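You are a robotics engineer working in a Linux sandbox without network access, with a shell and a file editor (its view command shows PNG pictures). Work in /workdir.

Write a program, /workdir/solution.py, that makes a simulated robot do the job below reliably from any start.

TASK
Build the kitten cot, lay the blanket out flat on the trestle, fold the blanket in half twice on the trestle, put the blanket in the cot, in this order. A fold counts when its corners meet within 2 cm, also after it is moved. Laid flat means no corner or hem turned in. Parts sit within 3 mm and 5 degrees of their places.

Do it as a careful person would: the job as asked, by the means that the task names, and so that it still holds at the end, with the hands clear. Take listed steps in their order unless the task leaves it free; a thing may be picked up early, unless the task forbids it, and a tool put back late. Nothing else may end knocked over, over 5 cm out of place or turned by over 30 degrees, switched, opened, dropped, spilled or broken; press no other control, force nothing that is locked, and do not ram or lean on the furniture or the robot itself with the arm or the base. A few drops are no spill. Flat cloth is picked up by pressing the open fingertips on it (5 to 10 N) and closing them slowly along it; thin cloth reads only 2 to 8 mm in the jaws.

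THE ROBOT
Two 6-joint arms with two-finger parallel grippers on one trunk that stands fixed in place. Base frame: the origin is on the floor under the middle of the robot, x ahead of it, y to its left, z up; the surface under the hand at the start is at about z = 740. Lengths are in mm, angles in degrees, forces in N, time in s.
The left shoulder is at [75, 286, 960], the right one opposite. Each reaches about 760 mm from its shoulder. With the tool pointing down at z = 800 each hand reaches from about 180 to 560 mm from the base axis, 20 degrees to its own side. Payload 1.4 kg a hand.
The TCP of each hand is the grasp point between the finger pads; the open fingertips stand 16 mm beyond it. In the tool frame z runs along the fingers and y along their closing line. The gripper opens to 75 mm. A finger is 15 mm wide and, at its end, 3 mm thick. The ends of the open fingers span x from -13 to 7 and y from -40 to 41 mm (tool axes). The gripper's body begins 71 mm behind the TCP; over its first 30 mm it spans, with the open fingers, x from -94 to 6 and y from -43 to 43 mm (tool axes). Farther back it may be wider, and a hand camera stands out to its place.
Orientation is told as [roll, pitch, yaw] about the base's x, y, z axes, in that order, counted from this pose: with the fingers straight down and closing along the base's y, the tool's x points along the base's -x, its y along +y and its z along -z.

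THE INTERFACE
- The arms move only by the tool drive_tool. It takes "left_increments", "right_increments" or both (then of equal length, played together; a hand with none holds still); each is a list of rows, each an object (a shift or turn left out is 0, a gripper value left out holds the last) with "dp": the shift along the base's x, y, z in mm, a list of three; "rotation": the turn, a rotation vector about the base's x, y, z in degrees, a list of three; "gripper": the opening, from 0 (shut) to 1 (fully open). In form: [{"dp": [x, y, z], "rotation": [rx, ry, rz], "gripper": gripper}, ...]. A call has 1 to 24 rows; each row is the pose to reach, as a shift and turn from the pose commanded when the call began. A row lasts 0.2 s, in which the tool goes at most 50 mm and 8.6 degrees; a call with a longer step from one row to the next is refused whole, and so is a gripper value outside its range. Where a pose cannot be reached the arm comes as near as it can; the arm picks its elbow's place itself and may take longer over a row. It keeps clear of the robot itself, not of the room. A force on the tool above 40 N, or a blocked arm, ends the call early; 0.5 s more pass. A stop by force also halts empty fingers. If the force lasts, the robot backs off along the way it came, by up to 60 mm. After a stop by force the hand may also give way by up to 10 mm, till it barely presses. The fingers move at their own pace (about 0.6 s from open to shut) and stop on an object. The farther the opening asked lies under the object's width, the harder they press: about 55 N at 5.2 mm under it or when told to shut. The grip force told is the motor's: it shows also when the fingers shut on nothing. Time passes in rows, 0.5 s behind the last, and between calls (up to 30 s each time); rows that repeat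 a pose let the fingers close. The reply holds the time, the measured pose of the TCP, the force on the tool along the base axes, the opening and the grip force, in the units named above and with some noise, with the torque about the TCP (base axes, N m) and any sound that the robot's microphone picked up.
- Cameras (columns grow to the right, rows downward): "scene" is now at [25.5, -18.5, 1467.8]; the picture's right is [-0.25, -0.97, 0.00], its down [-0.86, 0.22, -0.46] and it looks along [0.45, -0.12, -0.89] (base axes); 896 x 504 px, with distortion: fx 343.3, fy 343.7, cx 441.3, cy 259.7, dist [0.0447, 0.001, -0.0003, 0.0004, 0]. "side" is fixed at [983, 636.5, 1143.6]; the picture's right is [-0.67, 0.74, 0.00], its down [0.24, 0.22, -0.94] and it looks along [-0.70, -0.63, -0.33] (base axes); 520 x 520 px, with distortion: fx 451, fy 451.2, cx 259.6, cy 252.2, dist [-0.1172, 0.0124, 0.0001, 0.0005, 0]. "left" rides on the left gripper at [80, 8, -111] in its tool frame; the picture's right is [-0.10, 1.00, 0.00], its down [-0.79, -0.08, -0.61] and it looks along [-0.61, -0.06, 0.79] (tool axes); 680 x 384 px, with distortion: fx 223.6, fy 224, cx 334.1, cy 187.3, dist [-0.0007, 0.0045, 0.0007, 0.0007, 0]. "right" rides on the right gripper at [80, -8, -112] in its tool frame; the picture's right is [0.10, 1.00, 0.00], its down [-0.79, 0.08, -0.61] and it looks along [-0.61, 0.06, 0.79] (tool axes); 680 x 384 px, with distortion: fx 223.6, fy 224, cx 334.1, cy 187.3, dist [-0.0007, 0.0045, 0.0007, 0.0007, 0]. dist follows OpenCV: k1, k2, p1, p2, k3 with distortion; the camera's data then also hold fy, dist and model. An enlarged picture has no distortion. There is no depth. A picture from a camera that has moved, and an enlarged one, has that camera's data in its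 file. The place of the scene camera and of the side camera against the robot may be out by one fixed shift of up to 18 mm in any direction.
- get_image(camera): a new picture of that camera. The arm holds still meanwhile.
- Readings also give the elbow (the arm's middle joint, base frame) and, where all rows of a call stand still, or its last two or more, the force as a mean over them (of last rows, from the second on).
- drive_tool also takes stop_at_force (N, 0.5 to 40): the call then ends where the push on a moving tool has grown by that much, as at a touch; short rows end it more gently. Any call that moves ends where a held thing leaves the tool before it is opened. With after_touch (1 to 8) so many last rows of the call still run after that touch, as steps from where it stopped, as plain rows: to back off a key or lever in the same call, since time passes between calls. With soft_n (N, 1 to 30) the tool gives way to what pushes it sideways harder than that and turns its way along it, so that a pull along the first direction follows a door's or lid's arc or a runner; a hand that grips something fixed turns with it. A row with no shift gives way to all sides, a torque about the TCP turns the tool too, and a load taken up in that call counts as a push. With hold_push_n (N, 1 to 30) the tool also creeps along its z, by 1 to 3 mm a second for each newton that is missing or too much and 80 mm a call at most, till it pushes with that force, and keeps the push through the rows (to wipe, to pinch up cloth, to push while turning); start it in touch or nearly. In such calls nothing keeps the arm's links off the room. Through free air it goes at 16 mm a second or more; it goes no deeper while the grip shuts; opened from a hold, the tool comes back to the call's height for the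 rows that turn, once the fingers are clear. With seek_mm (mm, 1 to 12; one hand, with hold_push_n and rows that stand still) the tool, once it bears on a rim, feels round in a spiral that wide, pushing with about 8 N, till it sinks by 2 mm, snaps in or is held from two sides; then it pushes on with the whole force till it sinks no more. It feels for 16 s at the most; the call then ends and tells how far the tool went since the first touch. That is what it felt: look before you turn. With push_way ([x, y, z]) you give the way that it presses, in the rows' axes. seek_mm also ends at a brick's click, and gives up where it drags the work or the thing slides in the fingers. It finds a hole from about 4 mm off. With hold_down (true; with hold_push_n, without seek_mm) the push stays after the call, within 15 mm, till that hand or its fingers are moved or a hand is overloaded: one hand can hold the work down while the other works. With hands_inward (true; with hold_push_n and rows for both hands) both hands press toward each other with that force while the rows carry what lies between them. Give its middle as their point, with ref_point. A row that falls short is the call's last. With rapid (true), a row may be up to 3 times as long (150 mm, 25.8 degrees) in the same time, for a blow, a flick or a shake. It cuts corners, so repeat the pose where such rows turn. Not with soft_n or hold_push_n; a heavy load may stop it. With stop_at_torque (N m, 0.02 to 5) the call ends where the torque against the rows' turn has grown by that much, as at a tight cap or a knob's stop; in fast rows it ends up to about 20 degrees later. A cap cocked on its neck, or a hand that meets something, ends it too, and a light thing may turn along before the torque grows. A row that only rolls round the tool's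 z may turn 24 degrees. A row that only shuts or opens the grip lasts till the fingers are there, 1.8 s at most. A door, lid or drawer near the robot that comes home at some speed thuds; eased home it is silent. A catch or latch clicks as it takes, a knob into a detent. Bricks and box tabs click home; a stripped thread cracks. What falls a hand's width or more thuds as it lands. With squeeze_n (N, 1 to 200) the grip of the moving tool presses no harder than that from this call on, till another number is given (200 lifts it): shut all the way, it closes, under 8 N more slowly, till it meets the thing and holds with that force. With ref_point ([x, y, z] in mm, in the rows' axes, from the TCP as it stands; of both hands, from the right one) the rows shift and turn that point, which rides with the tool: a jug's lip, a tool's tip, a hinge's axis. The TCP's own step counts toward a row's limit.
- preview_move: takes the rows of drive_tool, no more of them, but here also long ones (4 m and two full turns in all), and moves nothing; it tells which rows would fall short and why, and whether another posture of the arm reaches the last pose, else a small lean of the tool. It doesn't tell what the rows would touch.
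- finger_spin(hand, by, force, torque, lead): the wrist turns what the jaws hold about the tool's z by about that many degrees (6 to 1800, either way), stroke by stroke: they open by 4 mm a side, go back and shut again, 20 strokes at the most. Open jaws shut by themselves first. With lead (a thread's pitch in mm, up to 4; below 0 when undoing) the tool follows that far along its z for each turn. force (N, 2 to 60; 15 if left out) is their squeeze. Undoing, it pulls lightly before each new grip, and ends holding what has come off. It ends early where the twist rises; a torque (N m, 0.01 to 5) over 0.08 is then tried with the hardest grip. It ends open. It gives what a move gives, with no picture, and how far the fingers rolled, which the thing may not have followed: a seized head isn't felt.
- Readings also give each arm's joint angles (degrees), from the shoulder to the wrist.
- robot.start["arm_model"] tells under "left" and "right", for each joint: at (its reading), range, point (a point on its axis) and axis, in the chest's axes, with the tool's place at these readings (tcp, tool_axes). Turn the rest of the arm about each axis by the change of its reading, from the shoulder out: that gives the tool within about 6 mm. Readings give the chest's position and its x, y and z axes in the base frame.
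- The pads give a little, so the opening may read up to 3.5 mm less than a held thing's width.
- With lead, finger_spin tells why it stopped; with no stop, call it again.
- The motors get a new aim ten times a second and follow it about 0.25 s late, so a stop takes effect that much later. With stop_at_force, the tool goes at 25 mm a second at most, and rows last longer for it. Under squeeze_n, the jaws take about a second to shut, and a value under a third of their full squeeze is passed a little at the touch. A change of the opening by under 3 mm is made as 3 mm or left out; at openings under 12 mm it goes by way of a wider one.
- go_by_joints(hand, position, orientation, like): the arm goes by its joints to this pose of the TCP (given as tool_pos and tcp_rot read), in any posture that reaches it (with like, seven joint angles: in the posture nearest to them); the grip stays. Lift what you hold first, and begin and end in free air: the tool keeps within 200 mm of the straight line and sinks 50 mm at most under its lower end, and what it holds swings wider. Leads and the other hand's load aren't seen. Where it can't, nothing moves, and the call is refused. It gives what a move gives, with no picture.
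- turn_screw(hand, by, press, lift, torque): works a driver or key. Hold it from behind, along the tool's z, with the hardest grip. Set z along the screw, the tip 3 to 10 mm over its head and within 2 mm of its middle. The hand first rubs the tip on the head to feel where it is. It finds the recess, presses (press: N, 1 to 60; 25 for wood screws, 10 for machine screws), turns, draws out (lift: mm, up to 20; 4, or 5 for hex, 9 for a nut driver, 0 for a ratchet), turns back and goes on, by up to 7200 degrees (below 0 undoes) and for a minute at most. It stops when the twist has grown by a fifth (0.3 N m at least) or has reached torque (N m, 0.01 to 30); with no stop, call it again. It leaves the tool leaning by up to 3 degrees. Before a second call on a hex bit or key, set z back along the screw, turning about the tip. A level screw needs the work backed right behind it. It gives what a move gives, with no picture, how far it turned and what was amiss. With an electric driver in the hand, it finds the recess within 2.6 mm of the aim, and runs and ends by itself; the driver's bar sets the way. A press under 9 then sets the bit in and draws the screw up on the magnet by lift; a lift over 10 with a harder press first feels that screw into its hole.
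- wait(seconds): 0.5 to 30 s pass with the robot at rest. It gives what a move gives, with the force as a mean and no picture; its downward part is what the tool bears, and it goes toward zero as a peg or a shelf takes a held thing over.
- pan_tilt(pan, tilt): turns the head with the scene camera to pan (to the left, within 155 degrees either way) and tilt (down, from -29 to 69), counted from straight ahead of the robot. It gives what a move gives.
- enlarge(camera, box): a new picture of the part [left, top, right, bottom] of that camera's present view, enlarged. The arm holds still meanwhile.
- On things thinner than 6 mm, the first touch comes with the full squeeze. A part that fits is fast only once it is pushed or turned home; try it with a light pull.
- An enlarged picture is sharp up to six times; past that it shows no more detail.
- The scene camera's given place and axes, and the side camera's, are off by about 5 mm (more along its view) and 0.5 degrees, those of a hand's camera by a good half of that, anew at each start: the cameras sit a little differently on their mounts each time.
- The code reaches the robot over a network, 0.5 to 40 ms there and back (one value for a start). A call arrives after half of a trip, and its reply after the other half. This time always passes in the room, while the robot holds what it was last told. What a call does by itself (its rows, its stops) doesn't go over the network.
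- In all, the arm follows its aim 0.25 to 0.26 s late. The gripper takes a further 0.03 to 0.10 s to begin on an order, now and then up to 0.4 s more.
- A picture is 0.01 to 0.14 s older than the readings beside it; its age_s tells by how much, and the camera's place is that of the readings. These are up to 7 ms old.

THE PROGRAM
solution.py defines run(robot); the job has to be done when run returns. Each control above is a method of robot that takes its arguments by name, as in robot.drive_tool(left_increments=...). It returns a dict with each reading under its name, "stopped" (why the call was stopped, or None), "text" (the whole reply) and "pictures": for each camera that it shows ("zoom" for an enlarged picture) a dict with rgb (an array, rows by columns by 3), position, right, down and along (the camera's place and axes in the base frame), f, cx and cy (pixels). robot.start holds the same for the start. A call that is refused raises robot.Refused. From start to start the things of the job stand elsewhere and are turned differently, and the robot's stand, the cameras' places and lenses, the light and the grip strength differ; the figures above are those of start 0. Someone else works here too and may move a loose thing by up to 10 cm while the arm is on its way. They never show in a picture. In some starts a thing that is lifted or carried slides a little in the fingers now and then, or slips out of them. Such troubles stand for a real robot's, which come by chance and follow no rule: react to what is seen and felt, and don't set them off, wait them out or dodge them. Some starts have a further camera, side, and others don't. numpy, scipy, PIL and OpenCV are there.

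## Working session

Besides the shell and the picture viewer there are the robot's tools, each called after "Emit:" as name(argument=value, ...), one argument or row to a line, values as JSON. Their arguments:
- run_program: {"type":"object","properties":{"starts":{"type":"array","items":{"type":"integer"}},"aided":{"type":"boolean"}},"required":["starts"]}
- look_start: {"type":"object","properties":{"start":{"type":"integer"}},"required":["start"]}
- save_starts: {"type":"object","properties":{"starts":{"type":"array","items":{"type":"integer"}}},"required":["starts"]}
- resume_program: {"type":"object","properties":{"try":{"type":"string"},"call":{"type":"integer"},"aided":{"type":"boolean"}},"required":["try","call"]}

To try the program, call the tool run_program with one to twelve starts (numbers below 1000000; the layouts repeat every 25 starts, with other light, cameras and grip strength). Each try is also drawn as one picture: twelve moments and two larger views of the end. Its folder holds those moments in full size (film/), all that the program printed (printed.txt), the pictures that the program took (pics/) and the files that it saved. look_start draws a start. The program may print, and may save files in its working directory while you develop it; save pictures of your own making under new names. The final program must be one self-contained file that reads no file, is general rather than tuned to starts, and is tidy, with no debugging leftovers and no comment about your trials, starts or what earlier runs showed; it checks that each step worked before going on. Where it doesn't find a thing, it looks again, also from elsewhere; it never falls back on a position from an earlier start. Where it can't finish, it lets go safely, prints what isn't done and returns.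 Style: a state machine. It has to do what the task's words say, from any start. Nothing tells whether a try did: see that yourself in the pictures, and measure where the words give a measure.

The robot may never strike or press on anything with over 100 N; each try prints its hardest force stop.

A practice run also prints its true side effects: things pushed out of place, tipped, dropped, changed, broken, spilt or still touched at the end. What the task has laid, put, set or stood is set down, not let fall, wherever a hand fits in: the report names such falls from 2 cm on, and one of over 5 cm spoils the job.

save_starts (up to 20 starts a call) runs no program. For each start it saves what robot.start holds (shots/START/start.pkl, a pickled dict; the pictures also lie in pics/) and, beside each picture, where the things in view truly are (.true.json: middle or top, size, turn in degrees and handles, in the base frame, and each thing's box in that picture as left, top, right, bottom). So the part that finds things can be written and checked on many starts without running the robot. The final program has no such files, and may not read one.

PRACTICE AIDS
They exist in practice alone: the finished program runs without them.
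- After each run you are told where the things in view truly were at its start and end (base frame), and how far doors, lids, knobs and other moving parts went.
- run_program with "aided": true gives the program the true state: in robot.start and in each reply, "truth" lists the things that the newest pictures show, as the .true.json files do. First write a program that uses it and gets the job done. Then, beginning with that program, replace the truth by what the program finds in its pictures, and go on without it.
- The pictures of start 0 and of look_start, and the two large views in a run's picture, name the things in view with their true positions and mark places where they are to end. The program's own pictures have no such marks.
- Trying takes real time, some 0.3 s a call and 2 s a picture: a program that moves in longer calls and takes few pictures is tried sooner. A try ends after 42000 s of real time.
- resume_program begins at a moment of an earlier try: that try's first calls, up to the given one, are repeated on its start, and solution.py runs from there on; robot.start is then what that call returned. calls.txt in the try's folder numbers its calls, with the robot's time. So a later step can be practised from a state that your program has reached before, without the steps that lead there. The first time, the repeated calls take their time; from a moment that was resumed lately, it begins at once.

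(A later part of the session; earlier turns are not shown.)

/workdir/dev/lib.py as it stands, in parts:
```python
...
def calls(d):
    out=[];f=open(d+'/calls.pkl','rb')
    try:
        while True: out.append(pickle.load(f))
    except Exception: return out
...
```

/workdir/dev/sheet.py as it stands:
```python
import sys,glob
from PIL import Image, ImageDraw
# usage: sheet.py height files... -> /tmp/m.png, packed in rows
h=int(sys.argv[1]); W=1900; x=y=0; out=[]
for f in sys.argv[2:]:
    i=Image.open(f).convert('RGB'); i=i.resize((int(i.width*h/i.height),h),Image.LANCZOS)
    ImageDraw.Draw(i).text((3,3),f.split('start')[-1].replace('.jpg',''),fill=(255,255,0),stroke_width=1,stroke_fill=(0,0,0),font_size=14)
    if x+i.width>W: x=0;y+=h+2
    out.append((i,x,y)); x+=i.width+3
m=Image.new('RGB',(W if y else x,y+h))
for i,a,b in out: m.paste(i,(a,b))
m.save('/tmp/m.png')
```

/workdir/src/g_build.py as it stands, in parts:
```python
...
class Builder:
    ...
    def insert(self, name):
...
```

```bash
cd /workdir && cat src/g_build.py
```

```text
# ---------------------------------------------------------------- building the cot

ENTRY = POST_TOP - COT_FLOOR
FEET = block((-138, 138), (-SLOT_Y, SLOT_Y), [0])
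FOOT_ENDS = block((-BOARD_HALF, BOARD_HALF), [0], [0])
FOOT_MARKS = block((-134, -80, 80, 134), [0], (0, 40))
JAWS, STAND_OFF = 34.0, shift(-70 * EZ)


def plate_grasps(xs, zs, tilts):
    """Tool poses that close on the faces of an upright plate, in the plate's frame."""
    x, z, tilt, flip = np.array(list(itertools.product(xs, zs, tilts, (0, 180))), float).T
    return frame(about(1, np.radians(tilt)) @ DOWN @ about(2, np.radians(flip)), np.c_[x, 0 * x, z])


def on_board(name, points):
    flat = points.reshape(-1, 3)[:, ::2]
    hulls = [cv2.convexHull(part[:, ::2].astype(np.float32))[:, 0] for part in BOARDS[name]]
    return np.any([within(hull, flat) for hull in hulls], 0).reshape(points.shape[:-1])


def board_points(name, step):
    points = block(np.linspace(-130, 130, round(260 / step) + 1), [0], np.arange(4, 150, step))
    return points[on_board(name, points)]


def board_grasps(name):
    """The grasps that have the pads on a board and keep its edge off the palm."""
    grasps = plate_grasps(range(-120, 121, 15), range(22, 135, 9), range(-96, 97, 12))
    pads = apply(grasps, [(6, 0, 17), (-6, 0, 17), (6, 0, -8), (-14, 0, -8)])
    grasps = grasps[(on_board(name, pads) & ((norm(pads - PAW) > 22) | (name != "headboard"))).all(1)]
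    x, _, z = np.moveaxis((board_points(name, 7) - grasps[:, None, :3, 3]) @ grasps[:, :3, :3], -1, 0)
    return grasps[(z > np.where((x > -112) & (x < 22), -42, -85)).all(1)]


def strain(rig, hand, poses, boxes, opening=JAWS, margin=2.0):
    """How near tool poses are to the arm's limits and to obstacles; infinite where they can't be taken."""
    joints, slack = rig.solve(hand, poses)
    costs, fits = np.full(slack.shape, np.inf), slack > 3
    room = clearance(arm_balls(hand, joints[fits], opening), boxes) - margin
    costs[fits] = np.where(room > 0, (np.maximum(14 - slack[fits], 0) / 6) ** 2 + (np.maximum(10 - room, 0) / 8) ** 2, np.inf)
    return costs


def insecurity(name, grasps, ups=EZ):
    """How far off centre grasps are, and how little a board may slide down in them."""
    spare = on_board(name, grasps[:, None, :3, 3] + np.c_[[12, 20, 28, 36]] * np.reshape(ups, (-1, 1, 3)))
    return (grasps[:, 0, 3] / 110) ** 2 + 0.15 * (~spare).sum(1) ** 2


def grasp_costs(rig, hand, name, place, grasps, lift, boxes):
    """The cost of taking a board from a place, or setting it down there, with each grasp."""
    poses = np.array([place @ grasps, shift(lift * EZ) @ place @ grasps, place @ grasps @ STAND_OFF])
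    costs = np.full(len(grasps), np.inf)
    fits = (solve_arm(hand, poses)[1] > 3).all(0)
    costs[fits] = strain(rig, hand, poses[:, fits], boxes).max(0) + insecurity(name, grasps[fits])
    return costs


def drags(rng, count, longest):
    """Random pulls on the cot's rails: where each takes hold, and the cot's poses as it slides."""
    holds = np.c_[rng.choice([-141.5, 141.5], count), np.clip(rng.uniform(-200, 200, count), -130, 130), np.full(count, 50)]
    pulls = about(2, rng.uniform(0, 2 * np.pi, count))[..., 0] * longest / 4 * np.sqrt(rng.random((count, 1)))
    angles = np.cross(holds, pulls)[:, 2] / 195 ** 2
    step = frame(about(2, angles / 2)) @ frame(about(2, angles / 2), pulls)
    return holds, np.stack([np.linalg.matrix_power(step, k) for k in range(5)], 1)


def tilted(end, push, low, high, sway=(0, 0)):
    """A board's pose from its seat: pushed toward one end; that end and the other so high over the posts and so far aside."""
    slopes = np.degrees(end * np.array([0, high - low, sway[0] - sway[1]]) / BOARD_HALF / 2)
    return frame(turn(slopes), (end * push, np.mean(sway), ENTRY + (low + high) / 2))


def crowding(first, second):
    """How much two hands on one board are in each other's way."""
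    balls = hand_balls(JAWS)
    return (np.maximum(40 - between(*((apply(grips, balls[:, :3]), balls[:, 3]) for grips in (first, second))), 0) / 12) ** 2


def draw_lots(rng, costs, count):
    weights = np.exp(costs.min() - costs)
    return rng.choice(len(costs), count, p=weights / weights.sum())


class Builder:
    """Takes the boards from the rack, passes them from hand to hand and slides them into the cot's posts."""

    def __init__(self, rig, scene):
        self.rig, self.scene, self.rng = rig, scene, np.random.default_rng(0)
        self.grasps = {name: board_grasps(name) for name in BOARDS}
        self.holder = self.grip = None

    def approach(self, hand, pose, boxes):
        self.rig.travel({hand: pose @ STAND_OFF}, boxes, {hand: JAWS})

    def take(self, hand, pose):
        """Moves the open fingers over a board or a rail and closes them; tells whether they hold it."""
        rig = self.rig
        rig.move({hand: pose @ STAND_OFF}, bias=rig.sag([hand]), rows=2, more=True)
        rig.move({hand: pose}, pace=0.5)
        rig.settle([hand], 2.5, 2)
        rig.stay([hand], {hand: 0})
        trace("took", hand, rig.gap(hand), (inverse(pose) @ rig.pose(hand))[:3, 3])
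        if 4 < rig.gap(hand) < 15:
            return True
        self.release(hand)
        return False

    def release(self, hand):
        rig = self.rig
        rig.move({hand: rig.pose(hand)}, bias=unbiased([hand]), more=True)
        rig.stay([hand], {hand: JAWS}, more=True)
        rig.load[hand] = ()
        rig.move({hand: rig.goal[hand] @ STAND_OFF})

    def drag_cot(self, cost_of, count):
        """Slides the cot by a rail to the pose of least cost that one pull can bring it to."""
        rig, scene = self.rig, self.scene
        holds, slides = drags(self.rng, count, 100)
        ends, around = scene.cot @ slides[:, -1], scene.boxes("cot", "table", *scene.seated)
        fits = scene.on_table(apply(ends, FEET), 12).all(1) & (around.distance(apply(ends, COT_RIM)).min(1) > 8)
        holds, slides, options = holds[fits], slides[fits], []
        costs = np.array([cost_of(end) for end in ends[fits]])
        for i, hand in itertools.product(np.argsort(costs)[:25], set(HANDS) - {self.holder}):
            grasps = frame(turn(EZ, 90), holds[i]) @ plate_grasps([0], [0], range(-60, 61, 10))
            poses = scene.cot @ slides[i][:, None] @ grasps
            strains = (strain(rig, hand, poses[0], scene.boxes("blanket"), margin=0)
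                       + strain(rig, hand, np.r_[poses, poses @ STAND_OFF], scene.boxes("cot", "blanket", *scene.seated)).max(0)
                       + (1 + grasps[:, 2, 2]))
            options.append((costs[i] + 0.3 * strains.min(), hand, poses[:, np.argmin(strains)]))
        cost, hand, poses = min(options, key=lambda option: option[0], default=(np.inf, None, None))
        if not np.isfinite(cost):
            raise Trouble("the cot can't be brought within reach")
        goal = poses[-1] @ inverse(poses[0]) @ scene.cot
        trace("drag", hand, cost, poses[0, :3, 3], poses[0, :3, 2], "to", goal[:3, 3], heading(goal[:3, 0]))
        scene.make_way(hand, poses)
        self.approach(hand, poses[0], scene.boxes())
        before = scene.cot
        scene.find_cot()
        if apart(before, scene.cot)[0] < 5 and self.take(hand, poses[0]):
            rig.move({hand: poses[1:]}, pace=0.25)
            rig.settle([hand], 4, 3)
            self.release(hand)
        scene.find_cot()

    def seat_costs(self, name, hand, cot, grasps):
        boxes = self.scene.boxes("cot", name, *self.scene.seated) + Boxes((cot, part) for part in COT_BOXES)
        return grasp_costs(self.rig, hand, name, cot @ SEATS[name], grasps, ENTRY + 14, boxes)

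    def bring_within_reach(self, name):
        def reach(cot):
            cramped = max(62 - BODY.distance(apply(cot @ SEATS[name], FOOT_MARKS + 90 * EZ)).min(), 0) / 8
            return cramped + min(np.sort(self.seat_costs(name, hand, cot, self.grasps[name]))[3] for hand in HANDS)

        scene = self.scene
        for allowed in (1.8, 2.6, 3.0, 3.5, 4.5):
            trace("reach", reach(scene.cot))
            if reach(scene.cot) < allowed:
                return
            self.drag_cot(lambda cot: reach(cot) + norm(apply(cot, FEET) - apply(scene.cot, FEET)).max() / 200,
                          300 if np.isfinite(reach(scene.cot)) else 1500)
        raise Trouble("the posts stay out of reach")

    def meeting_costs(self, name, places, grips):
        """How awkward it is for both hands to hold a board in each of these poses."""
        scene, eye = self.scene, self.rig.view.eye
        solved = {hand: self.rig.solve(hand, places @ [grip, grip @ STAND_OFF]) for hand, grip in grips.items()}
        slack = np.min([slack for _, slack in solved.values()], (0, 1))
        fits = np.flatnonzero(slack > 6)[:1500]
        costs, places = np.full(len(places), np.inf), places[fits]
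        balls = [arm_balls(hand, solved[hand][0][0, fits], JAWS) for hand in HANDS]
        points, boxes = apply(places, board_points(name, 45)), scene.boxes()
        backed = [arm_balls(hand, solved[hand][0][1, fits], JAWS) for hand in reversed(HANDS)]
        room = np.min([between(*balls), *map(between, balls, backed), boxes.distance(points).min(1)]
                      + [clearance(b, boxes) for b in balls + backed], 0)
        behind = eye + (points - eye) * (eye[2] - TABLE_Z) / (eye[2] - points[..., 2:])
        seen = ((np.minimum(*(sight(eye, behind, b) for b in balls)) > 5) & (behind[..., 0] > 220)
                & scene.on_table(behind) & (scene.boxes("table", "cot", "blanket").distance(behind) > 20))
        facing = np.abs((places[:, :3, 1] * unit(places[:, :3, 3] - eye)).sum(1))
        costs[fits] = ((np.maximum(40 - room, 0) / 12) ** 2 + (np.maximum(22 - slack[fits], 0) / 8) ** 2
                       + 3 * (1 - seen.mean(1)) + 4 * np.maximum(0.45 - facing, 0) + 1 - places[:, 2, 2]
                       + 0.5 * (1 - places[:, :3, 0] @ scene.cot[:3, 0])
                       + 0.5 * sum(insecurity(name, grip[fits], places[:, 2, :3]) for grip in grips.values()))
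        return costs

    def meeting(self, name, hand, grips, costs):
        """The best way to pass a board on: its cost, the giver's grip, the board's pose and the taker's grip."""
        cot, rng, count, grasps = self.scene.cot, self.rng, 40000, self.grasps[name]
        ends = self.seat_costs(name, OTHER[hand], cot, grasps)
        if ends.min() > max(4.5, self.seat_costs(name, hand, cot, grasps).min()):
            wanted = self.meeting(name, OTHER[hand], grasps, 3 * insecurity(name, grasps))[1]
            ends = 8 + (norm(apply(grasps, HAND_MARKS) - apply(wanted, HAND_MARKS)).max(1) / 30) ** 2
        i, j = np.unique([draw_lots(rng, costs / 5, 20000), draw_lots(rng, ends / 5, 20000)], axis=1)
        costs = costs[i] + ends[j]
        pairs = draw_lots(rng, costs + crowding(grips[i], grasps[j]), count)
        draws = rng.uniform((240, -250, 860, -35, -35, -180), (460, 250, 1020, 35, 35, 180), (count, 6))
        for spread in (1.0, 0.6, 0.3, 0.0):
            places = frame(Rotation.from_euler("xyz", draws[:, 3:], True).as_matrix(), draws[:, :3])
            totals = costs[pairs] + self.meeting_costs(name, places, {hand: grips[i[pairs]], OTHER[hand]: grasps[j[pairs]]})
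            best = np.repeat(np.argsort(totals)[:40], 25)
            pairs, draws = pairs[best], draws[best] + spread * rng.normal(0, (30, 30, 20, 8, 8, 10), (len(best), 6))
        return totals[best[0]], grips[i[pairs[0]]], places[best[0]], grasps[j[pairs[0]]]

    def hold(self, name, hand, grip):
        self.holder, self.grip = hand, grip
        points = apply(inverse(grip), board_points(name, 28))
        self.rig.load[hand] = np.c_[points, np.full(len(points), 8)]

    def watch(self, name, lookout=None):
        """Measures how the board sits in the hand."""
        rig, hand = self.rig, self.holder
        if rig.gap(hand) < 4:
            raise Trouble("the %s slipped out" % name)
        guess = rig.pose(hand) @ inverse(self.grip)
        pose = self.scene.see_board(name, guess, ((0.5, 6, 0.5), (10, 1.5, 10)), lookout)
        if pose is not None:
            self.hold(name, hand, inverse(pose) @ rig.pose(hand))

    def fetch(self, name):
        rig, scene, grasps, options = self.rig, self.scene, self.grasps[name], []
        place = scene.boards[name]
        lift = 50 if place[2, 3] < TABLE_Z + 18 else TABLE_Z + POST_TOP + 20 - place[2, 3]
        for hand in HANDS:
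            costs = grasp_costs(rig, hand, name, place, grasps, lift, scene.boxes(name))
            if np.isfinite(costs).any():
                direct = costs + self.seat_costs(name, hand, scene.cot, grasps)
                cost, grip, _, _ = self.meeting(name, hand, grasps, costs)
                options += [(direct.min(), hand, grasps[np.argmin(direct)]), (cost + 1, hand, grip)]
        cost, hand, grip = min(options, key=lambda option: option[0], default=(np.inf, None, None))
        if not np.isfinite(cost):
            raise Trouble("the %s is out of reach" % name)
        trace("fetch", name, hand, cost, grip[:3, 3], grip[:3, 2])
        scene.make_way(hand, [place @ grip])
        self.approach(hand, place @ grip, scene.boxes())
        seen = scene.see_board(name, place, ((1, 0.3, 3), (10, 10, 1)))
        if (seen is not None and apart(seen, place)[0] > 12) or not self.take(hand, place @ grip):
            raise Trouble("the %s is not where it was" % name)
        del scene.boards[name]
        self.hold(name, hand, inverse(place) @ rig.pose(hand))
        rig.move({hand: shift(lift * EZ) @ rig.goal[hand]}, pace=0.25, bias={hand: rig.lean(hand, 2 * EZ)})
        self.watch(name)

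    def can_insert(self, name):
        return self.seat_costs(name, self.holder, self.scene.cot, self.grip[None])[0] < 7

    def pass_on(self, name):
        rig, scene, giver, taker = self.rig, self.scene, self.holder, OTHER[self.holder]
        cost, _, place, grip = self.meeting(name, giver, self.grip[None], np.zeros(1))
        if cost > 25:
            raise Trouble("the hands can't meet")
        trace("meeting", cost, place[:3, 3], place[:3, 0], place[:3, 2], grip[:3, 3], grip[:3, 2])
        scene.make_way(giver, [place @ self.grip])
        rig.travel({giver: place @ self.grip}, scene.boxes())
        self.watch(name)
        rig.move({giver: place @ self.grip}, bias=rig.sag([giver]))
        self.approach(taker, place @ grip, scene.boxes())
        self.watch(name)
        place = rig.pose(giver) @ inverse(self.grip)
        if not self.take(taker, place @ grip):
            raise Trouble("the other hand missed the %s" % name)
        self.hold(name, taker, self.grip @ inverse(rig.pose(giver)) @ rig.pose(taker))
        self.release(giver)
        scene.rest([giver], 2)

    def feet(self, name):
        """How far the two ends of the held board's foot are from their places, in the cot's axes."""
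        pose = inverse(self.scene.cot @ SEATS[name]) @ self.rig.pose(self.holder) @ inverse(self.grip)
        return apply(pose, FOOT_ENDS) - FOOT_ENDS

    def post_lookout(self, name):
        """Puts the free hand where its camera sees the foot of the held board and both posts."""
        rig, scene, hand = self.rig, self.scene, OTHER[self.holder]
        seat, view = scene.cot @ SEATS[name], rig.hand_views[hand]
        marks = apply(seat, FOOT_MARKS + ENTRY * EZ)
        joints = self.rng.uniform((-45, -10, 25, -70, -70, -100), (45, 85, 140, 75, 70, 100), (60000, 6))
        joints[:, 0] += heading(seat[:3, 3] - ARM_BASE[hand])
        tools = tool_pose(hand, joints)
        eyes = apply(tools, [view.eye])
        ways = unit(apply(inverse(seat), eyes[:, 0]) - ENTRY * EZ)
        costs = (norm(eyes[:, 0] - seat[:3, 3]) / 250 + 12 * np.maximum(0.65 - np.abs(ways[:, 1]), 0) ** 2
                 + 10 * (ways[:, 2] - 0.38) ** 2 + 20 * (tools[:, 2, 3] < TABLE_Z + 90)
                 + 20 * ~view.shows(view.pixels((marks - tools[:, None, :3, 3]) @ tools[:, :3, :3]), 70).all(1))
        fits = np.argsort(costs)[:800]
        joints, eyes, costs = joints[fits], eyes[fits], costs[fits]
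        own = arm_balls(hand, joints)
        room, seen = clearance(own, scene.boxes()), sight(eyes, marks, own)
        for height in (0, ENTRY + 25):
            posture = solve_arm(self.holder, seat @ shift(height * EZ) @ self.grip)[0]
            room = np.minimum(room, between(own, arm_balls(self.holder, posture, JAWS, rig.load[self.holder])) - 25)
            seen = np.minimum(seen, sight(eyes, marks, arm_balls(self.holder, posture, 9)))
        costs += (np.maximum(50 - room, 0) / 12) ** 2 + 6 * (seen < 6).mean(1)
        trace("lookout", costs.min(), apply(inverse(seat), eyes[np.argmin(costs), 0]), room[np.argmin(costs)], seen[np.argmin(costs)].min())
        rig.travel({hand: tool_pose(hand, joints[np.argmin(costs)])}, scene.boxes(), {hand: 75})

    def bring(self, name, poses, **options):
        """Moves the held board through poses that are given from its seat."""
        self.rig.move({self.holder: self.scene.cot @ SEATS[name] @ poses @ self.grip}, **options)

    def line_up(self, name, end, push, low, high):
        """Brings the board to a pose over the slots as exactly as the soft joints allow."""
        rig, hand, pose = self.rig, self.holder, tilted(end, push, low, high)
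        self.bring(name, pose, pace=0.3)
        self.watch(name, OTHER[hand])
        for _ in range(4):
            self.bring(name, pose, bias=rig.sag([hand], 0.7))
            trace("feet", self.feet(name).ravel())
            if (np.abs(self.feet(name) + FOOT_ENDS - apply(pose, FOOT_ENDS)) < (2.5, 1.7, 4)).all():
                break

    def slide_in(self, name):
        """Sets first one end of the board into its slot, then the other, and lowers it; tells whether it is down."""
        rig, hand, aim = self.rig, self.holder, 0.0
        wiggle = np.c_[np.linspace(0, 1, 12), 4.5 * np.sin(np.arange(1, 13) * np.pi / 2)]
        for attempt in range(14):
            if attempt > 1:
                self.scene.find_cot()
            self.watch(name, OTHER[hand])
            feet = self.feet(name)
            inside = feet[:, 2] < ENTRY - 10
            trace("state", feet.ravel(), board=name)
            if (np.abs(feet[inside, :2]) > (11, 6)).any():
                self.bring(name, tilted(1, 0, 20, 20), pace=0.3)
            elif feet[:, 2].max() < 8:
                return True
            elif inside.all():
                for height in (feet[:, 2].min() - 12, 4, -2, -4):
                    if self.feet(name)[:, 2].max() > 4:
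                        self.bring(name, shift(max(height, -4) * EZ), pace=0.15, bias=rig.sag([hand], 0.5))
            elif inside.any():
                end = 1 if inside[1] else -1
                self.line_up(name, end, 1, -24, 8)
                self.bring(name, [tilted(end, 4, -26, 4 - 32 * share, (0, sway)) for share, sway in wiggle], rows=14)
            else:
                end = 1 if self.grip[0, 3] > 20 else -1
                aim = np.clip(aim - 0.7 * feet[(end + 1) // 2, 1], -4, 4) * (attempt > 0)
                self.line_up(name, end, -4, 8, 40)
                self.bring(name, [tilted(end, 4 * share - 4, 4 - 28 * share, 36 - 26 * share, (aim + sway, aim + sway))
                                  for share, sway in wiggle], rows=14)
        return False

    def insert(self, name):
        rig, scene, hand = self.rig, self.scene, self.holder
        scene.make_way(hand, [scene.cot @ SEATS[name] @ self.grip])
        rig.travel({hand: scene.cot @ SEATS[name] @ tilted(1, 0, 40, 40) @ self.grip}, scene.boxes())
        scene.find_cot()
        rig.stay([hand], bias=rig.sag([hand]), more=True)
        self.post_lookout(name)
        if not self.slide_in(name):
            raise Trouble("the %s does not go into the posts" % name)
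        scene.rest([OTHER[hand]], 2)
        self.release(hand)
        self.holder, scene.boards[name] = None, scene.cot @ SEATS[name]

    def check_seat(self, name):
        scene = self.scene
        scene.step_aside(HANDS, apply(scene.boards[name], board_points(name, 45)))
        scene.find_cot()
        seat = scene.cot @ SEATS[name]
        pose = scene.see_board(name, seat, ((0.5, 5, 0.3), (2, 0.7, 10)))
        if pose is None:
            raise Trouble("the %s is not in its posts" % name)
        scene.boards[name] = pose
        trace("seat", *apart(pose, seat), board=name)
        if np.less(apart(pose, seat), (6, 1.8)).all():
            scene.seated.append(name)
        return name in scene.seated

    def build(self, name):
        self.bring_within_reach(name)
        self.fetch(name)
        for _ in range(3):
            if self.can_insert(name):
                break
            self.pass_on(name)
        self.insert(name)
        self.check_seat(name)
```

```bash
cd /workdir && cat src/h_cloth.py; ls runs | tail -30; cat dev/bl.sh dev/l1.sh
```

```text
# ---------------------------------------------------------------- handling the blanket

LONG, SHORT = 510.0, 390.0


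def trailing(length, laid, friction=0.45):
    """How far beyond a cloth's free end, and how high, it is held so that a part of it lies taut."""
    pull, hanging = friction * laid + 1e-3, length - laid
    return laid + pull * np.arcsinh(hanging / pull), np.hypot(hanging, pull) - pull


class Cloth:
    """Pinches, carries and lays the blanket."""

    def __init__(self, rig, scene):
        self.rig, self.scene = rig, scene
        self.flips, self.spot = {}, None
        self.P = dict(opening=60, press=7, pivot=20, back=5, rows=7, taut=0)

    def at(self, away, left, up=0.0):
        return apply(self.spot, (away, left, up))

    def way(self, degrees=0.0):
        return heading(self.spot[:3, 0]) + degrees

    def room(self, points):
        """How far points on the trestle are from its edges, from the things on it and from being hidden."""
        scene, eye = self.scene, self.rig.view.eye
        edges = (scene.table_size / 2 - 8 - np.abs(apply(inverse(scene.table), points)[..., :2])).min(-1)
        over_beam = eye + (points - eye) * (eye[2] - 899) / (eye[2] - TABLE_Z)
        return np.minimum.reduce([edges, scene.boxes("table", "blanket").distance(points + 10 * EZ),
                                  BODY.distance(over_beam) + 15])

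    def choose_spot(self):
        scene = self.scene
        cover = block(np.linspace(-SHORT / 2, SHORT / 2, 10), np.linspace(-LONG / 2, LONG / 2, 12), [0])
        spots = scene.table @ np.concatenate([frame(turn(EZ, yaw), block(np.arange(-190, -60, 8), np.arange(-80, 200, 8), [0]))
                                              for yaw in range(-15, 16, 3)])
        room = self.room(apply(spots, cover)).min(1)
        scores = np.minimum(room, 20 + room / 3) - 0.1 * norm(spots[:, :2, 3] - (300, 0))
        self.spot = spots[np.argmax(scores)]
        trace("spot", self.spot[:3, 3], self.way(), room[np.argmax(scores)])

    def look(self):
        region = apply(self.spot, block(np.linspace(-190, 210, 5), np.linspace(-265, 265, 6), [0]))
        self.scene.expect_blanket(region)
        self.scene.step_aside([hand for hand in HANDS if hand not in self.flips], region)
        outline = self.scene.find_blanket()
        trace("blanket", outline.area / LONG / SHORT, outline=outline)
        return outline

    def plan(self, stations, flips=None):
        paths, flips, cost = plan_paths(self.rig, stations, self.scene.boxes("table", "blanket"), flips)
        if not np.isfinite(cost): trace("plan", WHY[-6:])
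        WHY.clear()
        if not np.isfinite(cost):
            raise Trouble("the blanket is out of reach")
        return paths, flips

    def pinch(self, targets):
        """Presses the open fingertips on the cloth at (point, inward heading) and closes them slowly."""
        rig, stations, P = self.rig, {}, self.P
        for hand, (point, inward) in targets.items():
            point = at_height(point, TABLE_Z) + P["pivot"] * toward(inward)
            stations[hand] = [Station(point + up * EZ, inward, 0, care, choices, P["opening"], 6, P["back"])
                              for up, care, choices in ((95, (0.4, 0.2, 0.4), FREE), (2, (1, 0.7, 4), LEVEL))]
        paths, flips = self.plan(stations)
        rig.travel({hand: path[0] for hand, path in paths.items()}, self.scene.boxes(),
                   dict.fromkeys(paths, P["opening"]), more=True)
        rig.move({hand: shift(22 * EZ) @ path[1] for hand, path in paths.items()})
        rig.move({hand: path[1] for hand, path in paths.items()}, bias=rig.sag(paths), more=True)
        free = {hand: rig.bias[hand] for hand in paths}
        rig.stay(paths, bias={hand: rig.lean(hand, -P["press"] * EZ) for hand in paths}, rows=2)
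        trace("pressed", [(tip(rig.pose(h)) - tip(rig.goal[h]), rig.goal[h][:3, 2]) for h in paths])
        rig.move({hand: shift(-2 * EZ) @ path[1] for hand, path in paths.items()},
                 dict.fromkeys(paths, (P["opening"], 8)), rows=P["rows"], more=True)
        rig.stay(paths, dict.fromkeys(paths, 0), rows=2, more=True)
        rig.move({hand: path[0] for hand, path in paths.items()}, bias=free)
        trace("pinched", [rig.gap(hand) for hand in paths], hands=list(paths))
        self.flips.update({hand: flips[hand] for hand in paths if rig.gap(hand) > 0.8})
        return all(hand in self.flips for hand in paths)

    def carry(self, stations, **options):
        self.rig.move(self.plan(stations, self.flips)[0], **options)
        if not options.get("more") and any(self.rig.gap(hand) < 0.8 for hand in stations):
            raise Trouble("the blanket slipped out")

    def line(self, course, **options):
        """Stations for both hands from rows of (away, span, up)."""
        return {hand: [Station(self.at(away, SIDE[hand] * span / 2, up), self.way(), care=(0.2, 0.2, 0.2), **options)
                       for away, span, up in course] for hand in HANDS}

    def span(self):
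        return norm(tip(self.rig.pose("left")) - tip(self.rig.pose("right")))

    def stretch(self, away, span, up):
        """Parts the hands until the cloth between them is taut, and gives its length."""
        rig = self.rig
        self.carry(self.line([(away, span, up)]))
        while span - self.span() < 22 and span < 640:
            span += 40
            rig.move({hand: shift(20 * SIDE[hand] * self.spot[:3, 1]) @ rig.goal[hand] for hand in HANDS})
        trace("taut", span, self.span(), hands=["scene"])
        return self.span()

    def let_go(self, hands, outward=None):
        rig = self.rig
        rig.stay(hands, dict.fromkeys(hands, 40), rows=3, more=True)
        stations = {}
        for hand in hands:
            closing = heading(rig.goal[hand][:3, 1]) + 180 * self.flips[hand]
            point = tip(rig.goal[hand]) + (0 if outward is None else 15 * toward(outward[hand]))
            stations[hand] = [Station(point + up * EZ, closing, care=(0.3, 0.1, 0.1), opening=40, margin=2) for up in (30, 100)]
        rig.move(self.plan(stations, self.flips)[0])
        for hand in hands:
            del self.flips[hand]

    def grab(self, choose):
        for _ in range(3):
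            targets = {hand: target for hand, target in choose(self.look()).items() if hand not in self.flips}
            if self.pinch(targets):
                return
        raise Trouble("the fingers got no hold of the blanket")

    def open_out(self, first):
        second = OTHER[first]
        side = SIDE[second]

        def outermost(outline):
            best = max(outline.tips(), key=lambda t: norm(t.point - outline.points.mean(0)) - 0.25 * t.point[0])
            return {first: (best.point, heading(outline.points[norm(outline.points - best.point) < 70].mean(0) - best.point))}

        self.grab(outermost)
        start = tip(self.rig.goal[first])
        self.carry({first: [Station(point, self.way(), care=(0.1, 0.15, 0.15)) for point in [
            at_height((start + self.at(0, 0)) / 2, TABLE_Z + 300), self.at(-70, 170 * side, 650), self.at(-60, 60 * side, 590),
            self.at(-40, -90 * side, 490), self.at(0, -250 * side, 330)]]})

        def tail(outline):
            best = max(outline.tips(), key=lambda t: t.point @ toward(self.way(105 * side)))
            return {second: (best.point, best.inward)}

        self.grab(tail)
        length = self.stretch(120, max(self.span(), 500), 400)
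        self.carry(self.line([(120, length, 340), (50, length, 290), (-60, length, 210), (-110, length - 20, 160)]), more=True)
        self.carry({first: [Station(self.at(-160, -220 * side, 40), self.way(), care=(0.1, 0.2, 0.2))]}, more=True)
        self.let_go([first])

        def apex(outline):
            held = tip(self.rig.pose(second))
            def distance(t):
                away, left, _ = (t.point - held) @ self.spot[:3, :3]
                return np.hypot(left, away + held[2] - TABLE_Z - 40)
            trace("apex", [(round(distance(t)), round(t.score, 2)) for t in outline.tips()])
            best = max(outline.tips(), key=lambda t: (t.score + 0.02) * np.exp(-((distance(t) - LONG + 15) / 50) ** 2))
            return {first: (best.point, best.inward)}

        self.grab(apex)

    def lay_out(self):
        length = min(self.stretch(150, 440, 450) + self.P["taut"], LONG)
        far = SHORT / 2 + 10
        stations = self.line([(far, length, SHORT + 10)] + [(far - run, length, up) for run, up in (
            trailing(SHORT - 15, laid) for laid in (20, 80, 160, 250))])
        for hand in HANDS:
            stations[hand].append(Station(self.at(-SHORT / 2 + 18, SIDE[hand] * length / 2, 10), self.way(-30 * SIDE[hand]),
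                                          care=(0.4, 0.5, 0.5), opening=20, margin=3))
        self.carry({hand: course[:1] for hand, course in stations.items()})
        trace("hanging", hands=["side", "scene"])
        self.carry({hand: course[1:] for hand, course in stations.items()})
        trace("laid", hands=["left", "right"])
        self.let_go(HANDS, {hand: self.way(135 * SIDE[hand]) for hand in HANDS})
014_start21
014_start24
014_start3
014_start5
014_start6
014_start7
015_start0
015_start13
015_start18
015_start19
015_start2
015_start21
015_start24
015_start3
015_start5
015_start6
015_start7
015_start8
016_start1
016_start10
016_start11
016_start12
016_start14
016_start15
016_start16
016_start3
016_start4
016_start6
016_start8
016_start9
#!/bin/sh
# build summary per start
for d in /workdir/runs/$1_*; do echo -n "${d##*start}: "; awk '/\] drag/{printf "D "} /\] fetch/{printf "| F%s ", substr($6,1,1)} /\] meeting/{printf "M "} /\] state/{printf "s"} /\] seat/{printf " seat %s/%s ", $5,$6} /EXC|#/{printf "%s", substr($0,1,130)} END{print ""}' $d/log.txt; done
#!/bin/sh
# usage: l1.sh run start [width]
grep -v "] hand \|calibration \|postures\|] cot \[\|] leaflet \[\|] rack \[" /workdir/runs/$1_start$2/log.txt | sed 's/np.float64//g; s/array//g; s/ d0*\([0-9]*\)_[a-z_0-9]*.jpg/ d\1/; s/, /,/g; s/  */ /g; s/\[ /[/g; s/ \]/]/g; s/^\[\([0-9]*\) t=\([0-9]*\)[0-9.]* r=[0-9]*\]/\1 \2s/' | cut -c1-${3:-200}
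```

View /workdir/start0/pics/000_scene.png

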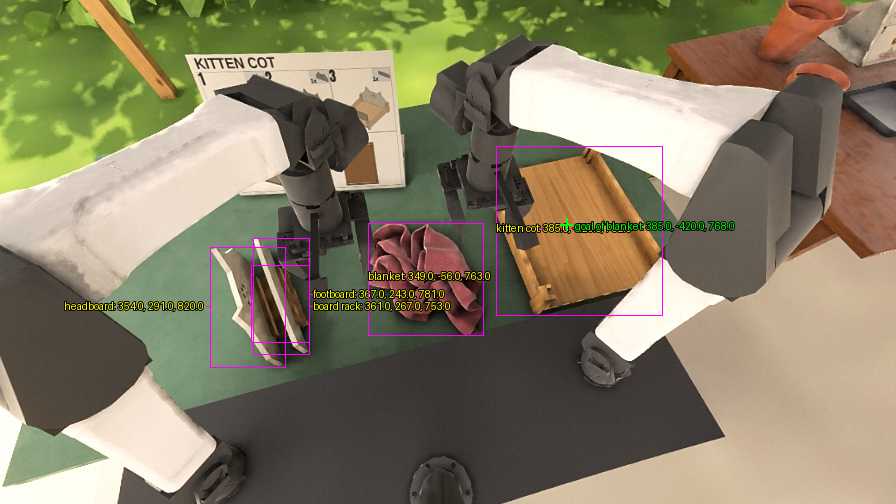

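```bash
cd /workdir && for s in 6 10 4; do echo "== $s"; sh dev/l1.sh 016 $s 260 | tail -9; done; cat > /tmp/c.py <<'E'
import sys; sys.path.insert(0,'/workdir/dev')
from lib import *
for s,n in ((6,3),(10,3)):
    C=[c for c in calls(f'/workdir/runs/016_start{s}') if c[1]=='drive_tool'][-n:]
    for c in C:
        print(s,c[0],{k:(len(v),v[-1]) if isinstance(v,list) else v for k,v in c[2].items()})
        r=c[3]; print('   ',r['t'],r['stopped'],[(r[h+'_tool_pos'],r[h+'_contact_force'],r[h+'_finger_gap']) for h in HANDS if h+'_increments' in c[2]])
E
python3 /tmp/c.py
```

```text
== 6
8 16s took right 11.80 [1.8 0. 0.1] 
13 21s reach 0.87 
13 21s fetch headboard left 11.83 [-75. -0. 112.] [0.2 0. -1.] 
15 27s board headboard 0.00 [0. 0. 0.] [0. 0. 0.] ERR [-0.9 2.3 0.2] -0.21 d1
17 30s took left 8.70 [0.5 0.2 0.4] 
19 32s board headboard 0.00 [0. 0. 0.] [0. 0. 0.] ERR [1.2 2.7 -0.1] -0.04 d2
19 32s meeting 10.89 [456.9 147.8 859.4] [0.2 -1. 0.] [-0.2 0. 1.] [75. 0. 103.] [-0.7 0. -0.7] 
 # 22 drive_tool 44.0 ['stopped in row 6 (left hand): the held thing left the tool; the commanded pose is now the measured one']
EXC Trouble('a move was stopped: stopped in row 6 (left hand): the held thing left the tool; the commanded pose is now the measured one') [('run',6),('build',377),('pass_on',256),('travel',201),('play',111),('_send',133)]
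== 10
107 171s board headboard 0.92 [0.3 0.7 1.4] [0.5 -0.1 -0.1] ERR [-2. -1.6 0.5] 0.04 d10
108 171s state [-0.5 -1.3 2.2 -0.6 -1.2 3.9] TRUE [1. -0.2 2.5] 0.00 1 
114 182s board headboard 0.92 [-0.3 -0.4 -0.6] [-0.3 0.3 -0.] ERR [0.1 -0. -1.1] -0.02 d11
115 182s seat 0.77 0.40 TRUE [-0. -0.1 0.5] 0.00 0 
115 182s reach 7.72 
115 182s drag right 0.48 [447.7 -279.4 790.] [0.5 0. -0.9] to [401.6 -429.2 740.] -93.58 
119 194s took right 11.80 [0.7 -1.2 -1.3] 
 # 120 drive_tool 196.3 ['stops so far: 1,the hardest at 40 N','stopped in row 7 (right hand): the force on the tool passed its limit at 40 N (the readings are from after the stop); the commanded pose is now the measured one']
EXC Trouble('a move was stopped: stopped in row 7 (right hand): the force on the tool passed its limit at 40 N (the readings are from after the stop); the commanded pose is now the measured one') [('run',6),('build',372),('bring_within_reach',163),('drag_cot',
== 4
55 103s board headboard 0.98 [-0.8 -0.8 1.4] [0.2 0.2 0.2] ERR [3.7 2. 5.] 0.08 d1
59 108s took left 8.60 [0.3 -0.5 1.7] 
61 110s board headboard 0.99 [-0.8 -2.4 0.2] [0.5 0.2 -0.2] ERR [3.8 3. 4.1] -0.45 d2
61 110s meeting 3.86 [448.5 255.7 1012.] [0.8 0.6 0.3] [-0.6 0.4 0.7] [-90. -0. 49.] [0.9 0. -0.5] 
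63 114s board headboard 0.99 [-4.2 -2.1 -3.] [-0.1 0.3 -0.6] ERR [3.8 5.6 2.3] -0.62 d3
 # 65 drive_tool 120.4 ['right hand out of reach,approached as far as the arm can: row 22 (row 22: the arm would meet the other arm; short by 22.0 mm and 1.0 degrees)']
67 121s board headboard 0.98 [0.8 0.6 -0.9] [0.1 0. 0.2] ERR [3.4 6.9 1.4] -0.43 d4
71 126s took right 0.00 [-38.1 -26.4 7.6] 
EXC Trouble('the other hand missed the headboard') [('run',6),('build',377),('pass_on',263)]
6 20 {'right_increments': (24, {'dp': [-446.26, -544.37, 210.418], 'rotation': [7.765, 15.155, -139.524], 'gripper': 0.4533333333333333})}
    40.8 None [([38.5, -539.2, 1064.7], [0.6, -1.7, 0.5], 33.9)]
6 21 {'right_increments': (1, {'dp': [-8.741, 7.59, 1.76], 'rotation': [0.232, -0.004, -2.499], 'gripper': 0.4533333333333333})}
    41.6 None [([30.2, -530.8, 1065.9], [2.3, 2.5, -4.9], 33.9)]
6 22 {'left_increments': (24, {'dp': [300.031, -288.815, 147.333], 'rotation': [19.835, -3.624, -142.162], 'gripper': 0.0})}
    44.0 stopped in row 6 (left hand): the held thing left the tool; the commanded pose is now the measured one [([55.4, 570.6, 1019.0], [0.1, 0.4, 0.9], 0.0)]
10 118 {'right_increments': (8, {'dp': [36.236, 4.256, -59.522], 'rotation': [0.257, -0.075, 0.079], 'gripper': 0.4533333333333333})}
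    193.6 None [([451.5, -276.2, 802.7], [-3.2, -0.9, -1.8], 33.8)]
10 119 {'right_increments': (1, {'dp': [0.0, 0.0, 0.0], 'rotation': [0.0, 0.0, -0.0], 'gripper': 0.0})}
    194.5 None [([451.5, -277.9, 802.8], [-2.3, -1.6, 0.9], 11.8)]
10 120 {'right_increments': (8, {'dp': [65.353, -15.687, 0.581], 'rotation': [0.545, 0.173, -9.013], 'gripper': 0.0})}
    196.3 stopped in row 7 (right hand): the force on the tool passed its limit at 40 N (the readings are from after the stop); the commanded pose is now the measured one [([477.2, -280.8, 799.7], [-3.7, 0.7, 2.5], 11.8)]
```

```bash
cd /workdir && ls runs/016_start10 runs/016_start10/film runs/016_start10/pics | tail -50 | tr '\n' ' '; grep -n "cot \[" runs/016_start10/log.txt | tail -5; cat > /tmp/c.py <<'E'
import sys; sys.path.insert(0,'/workdir/dev')
from lib import *
C=calls('/workdir/runs/016_start10')
for c in C[-6:]:
    print(c[0],c[1],[(o['name'],o.get('centre',o.get('top')),o.get('yaw')) for o in c[3].get('truth',[])])
E
python3 /tmp/c.py; python3 dev/sheet.py 500 $(ls runs/016_start10/pics/*.png | tail -1) $(ls runs/016_start10/film/* | tail -1)
```

```text
079_zoom.json 079_zoom.png 084_zoom.json 084_zoom.png 094_zoom.json 094_zoom.png 098_zoom.json 098_zoom.png 099_zoom.json 099_zoom.png 100_scene.json 100_scene.png 102_zoom.json 102_zoom.png 103_zoom.json 103_zoom.png 106_zoom.json 106_zoom.png 107_zoom.json 107_zoom.png 108_scene.json 108_scene.png 110_zoom.json 110_zoom.png 111_zoom.json 111_zoom.png 117_zoom.json 117_zoom.png 118_zoom.json 118_zoom.png 119_zoom.json 119_zoom.png 120_scene.json 120_scene.png 124_zoom.json 124_zoom.png 125_zoom.json 125_zoom.png 126_zoom.json 126_zoom.png 127_scene.json 127_scene.png 133_zoom.json 133_zoom.png 134_zoom.json 134_zoom.png 135_scene.json 135_scene.png 137_zoom.json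 137_zoom.png 47:[76 t=143.9 r=204] cot [ 358.1 -427.3  740. ] -83.91 0.93 
64:[98 t=166.3 r=254] cot [ 358.6 -428.9  740. ] -84.32 0.91 
68:[105 t=171.0 r=269] cot [ 359.1 -430.   740. ] -84.55 0.93 
72:[113 t=182.7 r=291] cot [ 359.1 -430.   740. ] -84.54 0.94 
77:[117 t=191.3 r=305] cot [ 358.4 -430.2  740. ] -84.53 1.00 
115 get_image [('headboard', [537.0, -414.0, 843.0], -84.0), ('footboard', [456.0, 408.0, 781.0], -6.0), ('blanket', [383.0, -77.0, 764.0], None), ('trestle', [530.0, 0.0, 740.0], -90.0), ('cot', [366.0, -432.0, 768.0], -84.0), ('kitten cot', [366.0, -432.0, 782.0], -84.0)]
116 drive_tool [('headboard', [537.0, -414.0, 843.0], -84.0), ('footboard', [456.0, 408.0, 781.0], -6.0), ('blanket', [383.0, -77.0, 764.0], None), ('trestle', [530.0, 0.0, 740.0], -90.0), ('cot', [366.0, -432.0, 768.0], -84.0), ('kitten cot', [366.0, -432.0, 782.0], -84.0)]
117 enlarge [('headboard', [537.0, -414.0, 843.0], -84.0), ('footboard', [456.0, 408.0, 781.0], -6.0), ('blanket', [383.0, -77.0, 764.0], None), ('trestle', [530.0, 0.0, 740.0], -90.0), ('cot', [366.0, -432.0, 768.0], -84.0), ('kitten cot', [366.0, -432.0, 782.0], -84.0)]
118 drive_tool [('headboard', [537.0, -414.0, 843.0], -84.0), ('footboard', [456.0, 408.0, 781.0], -6.0), ('blanket', [383.0, -77.0, 764.0], None), ('trestle', [530.0, 0.0, 740.0], -90.0), ('cot', [366.0, -432.0, 768.0], -84.0), ('kitten cot', [366.0, -432.0, 782.0], -84.0)]
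119 drive_tool [('headboard', [537.0, -414.0, 843.0], -84.0), ('footboard', [456.0, 408.0, 781.0], -6.0), ('blanket', [383.0, -77.0, 764.0], None), ('trestle', [530.0, 0.0, 740.0], -90.0), ('cot', [366.0, -431.0, 768.0], -84.0), ('kitten cot', [366.0, -431.0, 782.0], -84.0)]
120 drive_tool [('headboard', [551.0, -420.0, 843.0], -88.0), ('footboard', [456.0, 408.0, 781.0], -6.0), ('blanket', [383.0, -77.0, 764.0], None), ('trestle', [530.0, 0.0, 740.0], -90.0), ('cot', [379.0, -425.0, 768.0], -88.0), ('kitten cot', [379.0, -425.0, 782.0], -88.0)]
```

View /tmp/m.png

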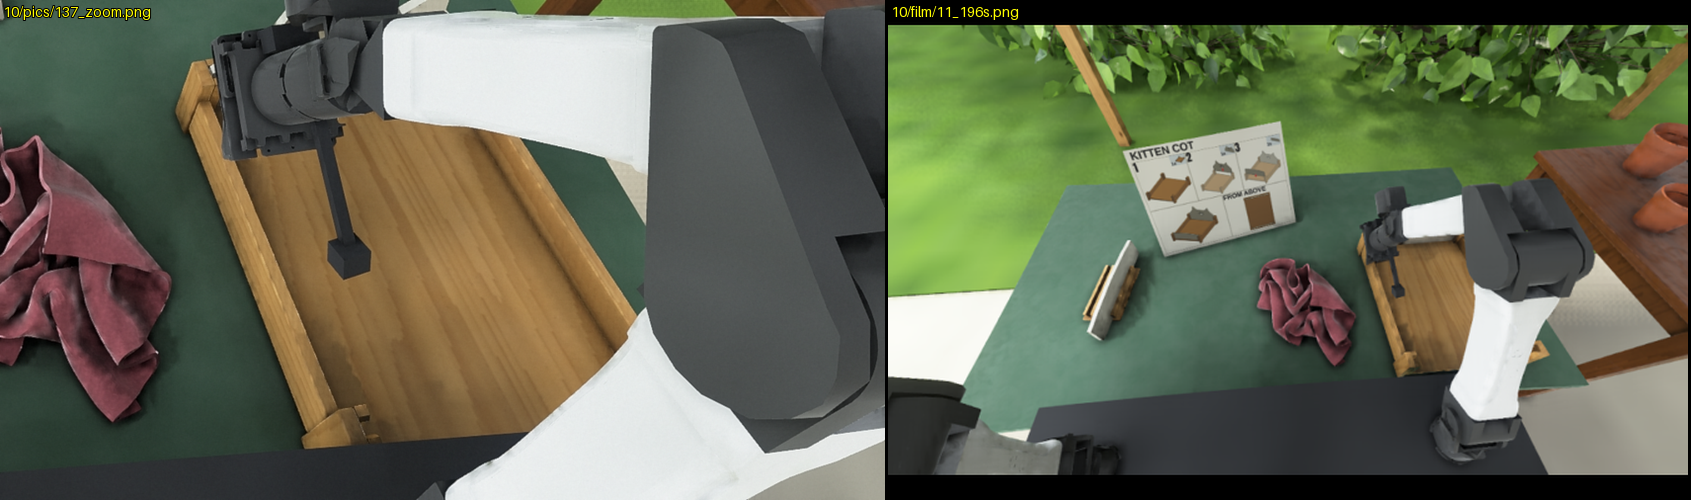

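```bash
cd /workdir && cat > /tmp/c.py <<'E'
import sys; sys.path.insert(0,'/workdir/dev')
from lib import *
C=calls('/workdir/runs/016_start10')
for c in C[-3:]:
    print(c[3]['text'])
for r in C[-1][2]['right_increments']: print(r)
E
python3 /tmp/c.py | grep -v "left_\|chest\|head pan"; tail -5 runs/016_start10/calls.txt | cut -c1-300; ls runs/016_start10 | head -40 | tr '\n' ' '
```

```text
t: 193.6
right_tool_pos: [451.5, -276.2, 802.7]
right_tcp_rot: [2.1, -34.2, 3.6]
right_contact_force: [-3.2, -0.9, -1.8]
right_ft_torque: [0.0, -0.02, 0.02]
right_finger_gap: 33.8
right_grasp_force: 0.1
right_joint angles: [2.4, 21.4, 0.0, 127.7, -3.3, 87.2, -1.0]
right_elbow: [176.0, -295.0, 1205.9]
right joints allow a turn about the tool's z of: [120.0, -120.0]
t: 194.5
right_tool_pos: [451.5, -277.9, 802.8]
right_tcp_rot: [1.6, -34.2, 3.9]
right_contact_force: [-2.3, -1.6, 0.9]
right_mean force: [-1.34, -1.52, 0.55]
right_ft_torque: [0.3, -0.09, 0.22]
right_finger_gap: 11.8
right_grasp_force: 53.4
right_joint angles: [2.4, 21.4, 0.0, 127.7, -3.3, 87.6, -1.3]
right_elbow: [176.0, -295.0, 1205.9]
right joints allow a turn about the tool's z of: [120.0, -120.0]
t: 196.3
right_tool_pos: [477.2, -280.8, 799.7]
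right_tcp_rot: [2.4, -29.7, 0.2]
right_contact_force: [-3.7, 0.7, 2.5]
right_ft_torque: [-0.11, 0.4, -0.02]
right_finger_gap: 11.8
right_grasp_force: 53.2
right_joint angles: [1.8, 28.0, 0.0, 116.0, 6.2, 88.4, 1.5]
right_elbow: [204.0, -295.0, 1193.0]
right joints allow a turn about the tool's z of: [120.0, -120.0]
stops so far: 1, the hardest at 40 N
stopped in row 7 (right hand): the force on the tool passed its limit at 40 N (the readings are from after the stop); the commanded pose is now the measured one
{'dp': [3.681, -0.651, 0.031], 'rotation': [0.031, 0.01, -0.501], 'gripper': 0.0}
{'dp': [11.043, -1.951, 0.093], 'rotation': [0.095, 0.031, -1.502], 'gripper': 0.0}
{'dp': [22.04, -4.125, 0.187], 'rotation': [0.188, 0.061, -3.005], 'gripper': 0.0}
{'dp': [32.994, -6.522, 0.282], 'rotation': [0.28, 0.091, -4.507], 'gripper': 0.0}
{'dp': [43.842, -9.36, 0.38], 'rotation': [0.369, 0.119, -6.009], 'gripper': 0.0}
{'dp': [54.629, -12.415, 0.48], 'rotation': [0.457, 0.147, -7.511], 'gripper': 0.0}
{'dp': [61.778, -14.597, 0.547], 'rotation': [0.516, 0.164, -8.512], 'gripper': 0.0}
{'dp': [65.353, -15.687, 0.581], 'rotation': [0.545, 0.173, -9.013], 'gripper': 0.0}
116 191.3 s drive_tool
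117 191.3 s enlarge
118 193.6 s drive_tool
119 194.5 s drive_tool
120 196.3 s drive_tool
calls.pkl calls.txt d001_board.jpg d002_board.jpg d003_board.jpg d004_board.jpg d005_board.jpg d006_board.jpg d007_board.jpg d008_board.jpg d009_board.jpg d010_board.jpg d011_board.jpg film film.png log.txt pics printed.txt solution.py 
```

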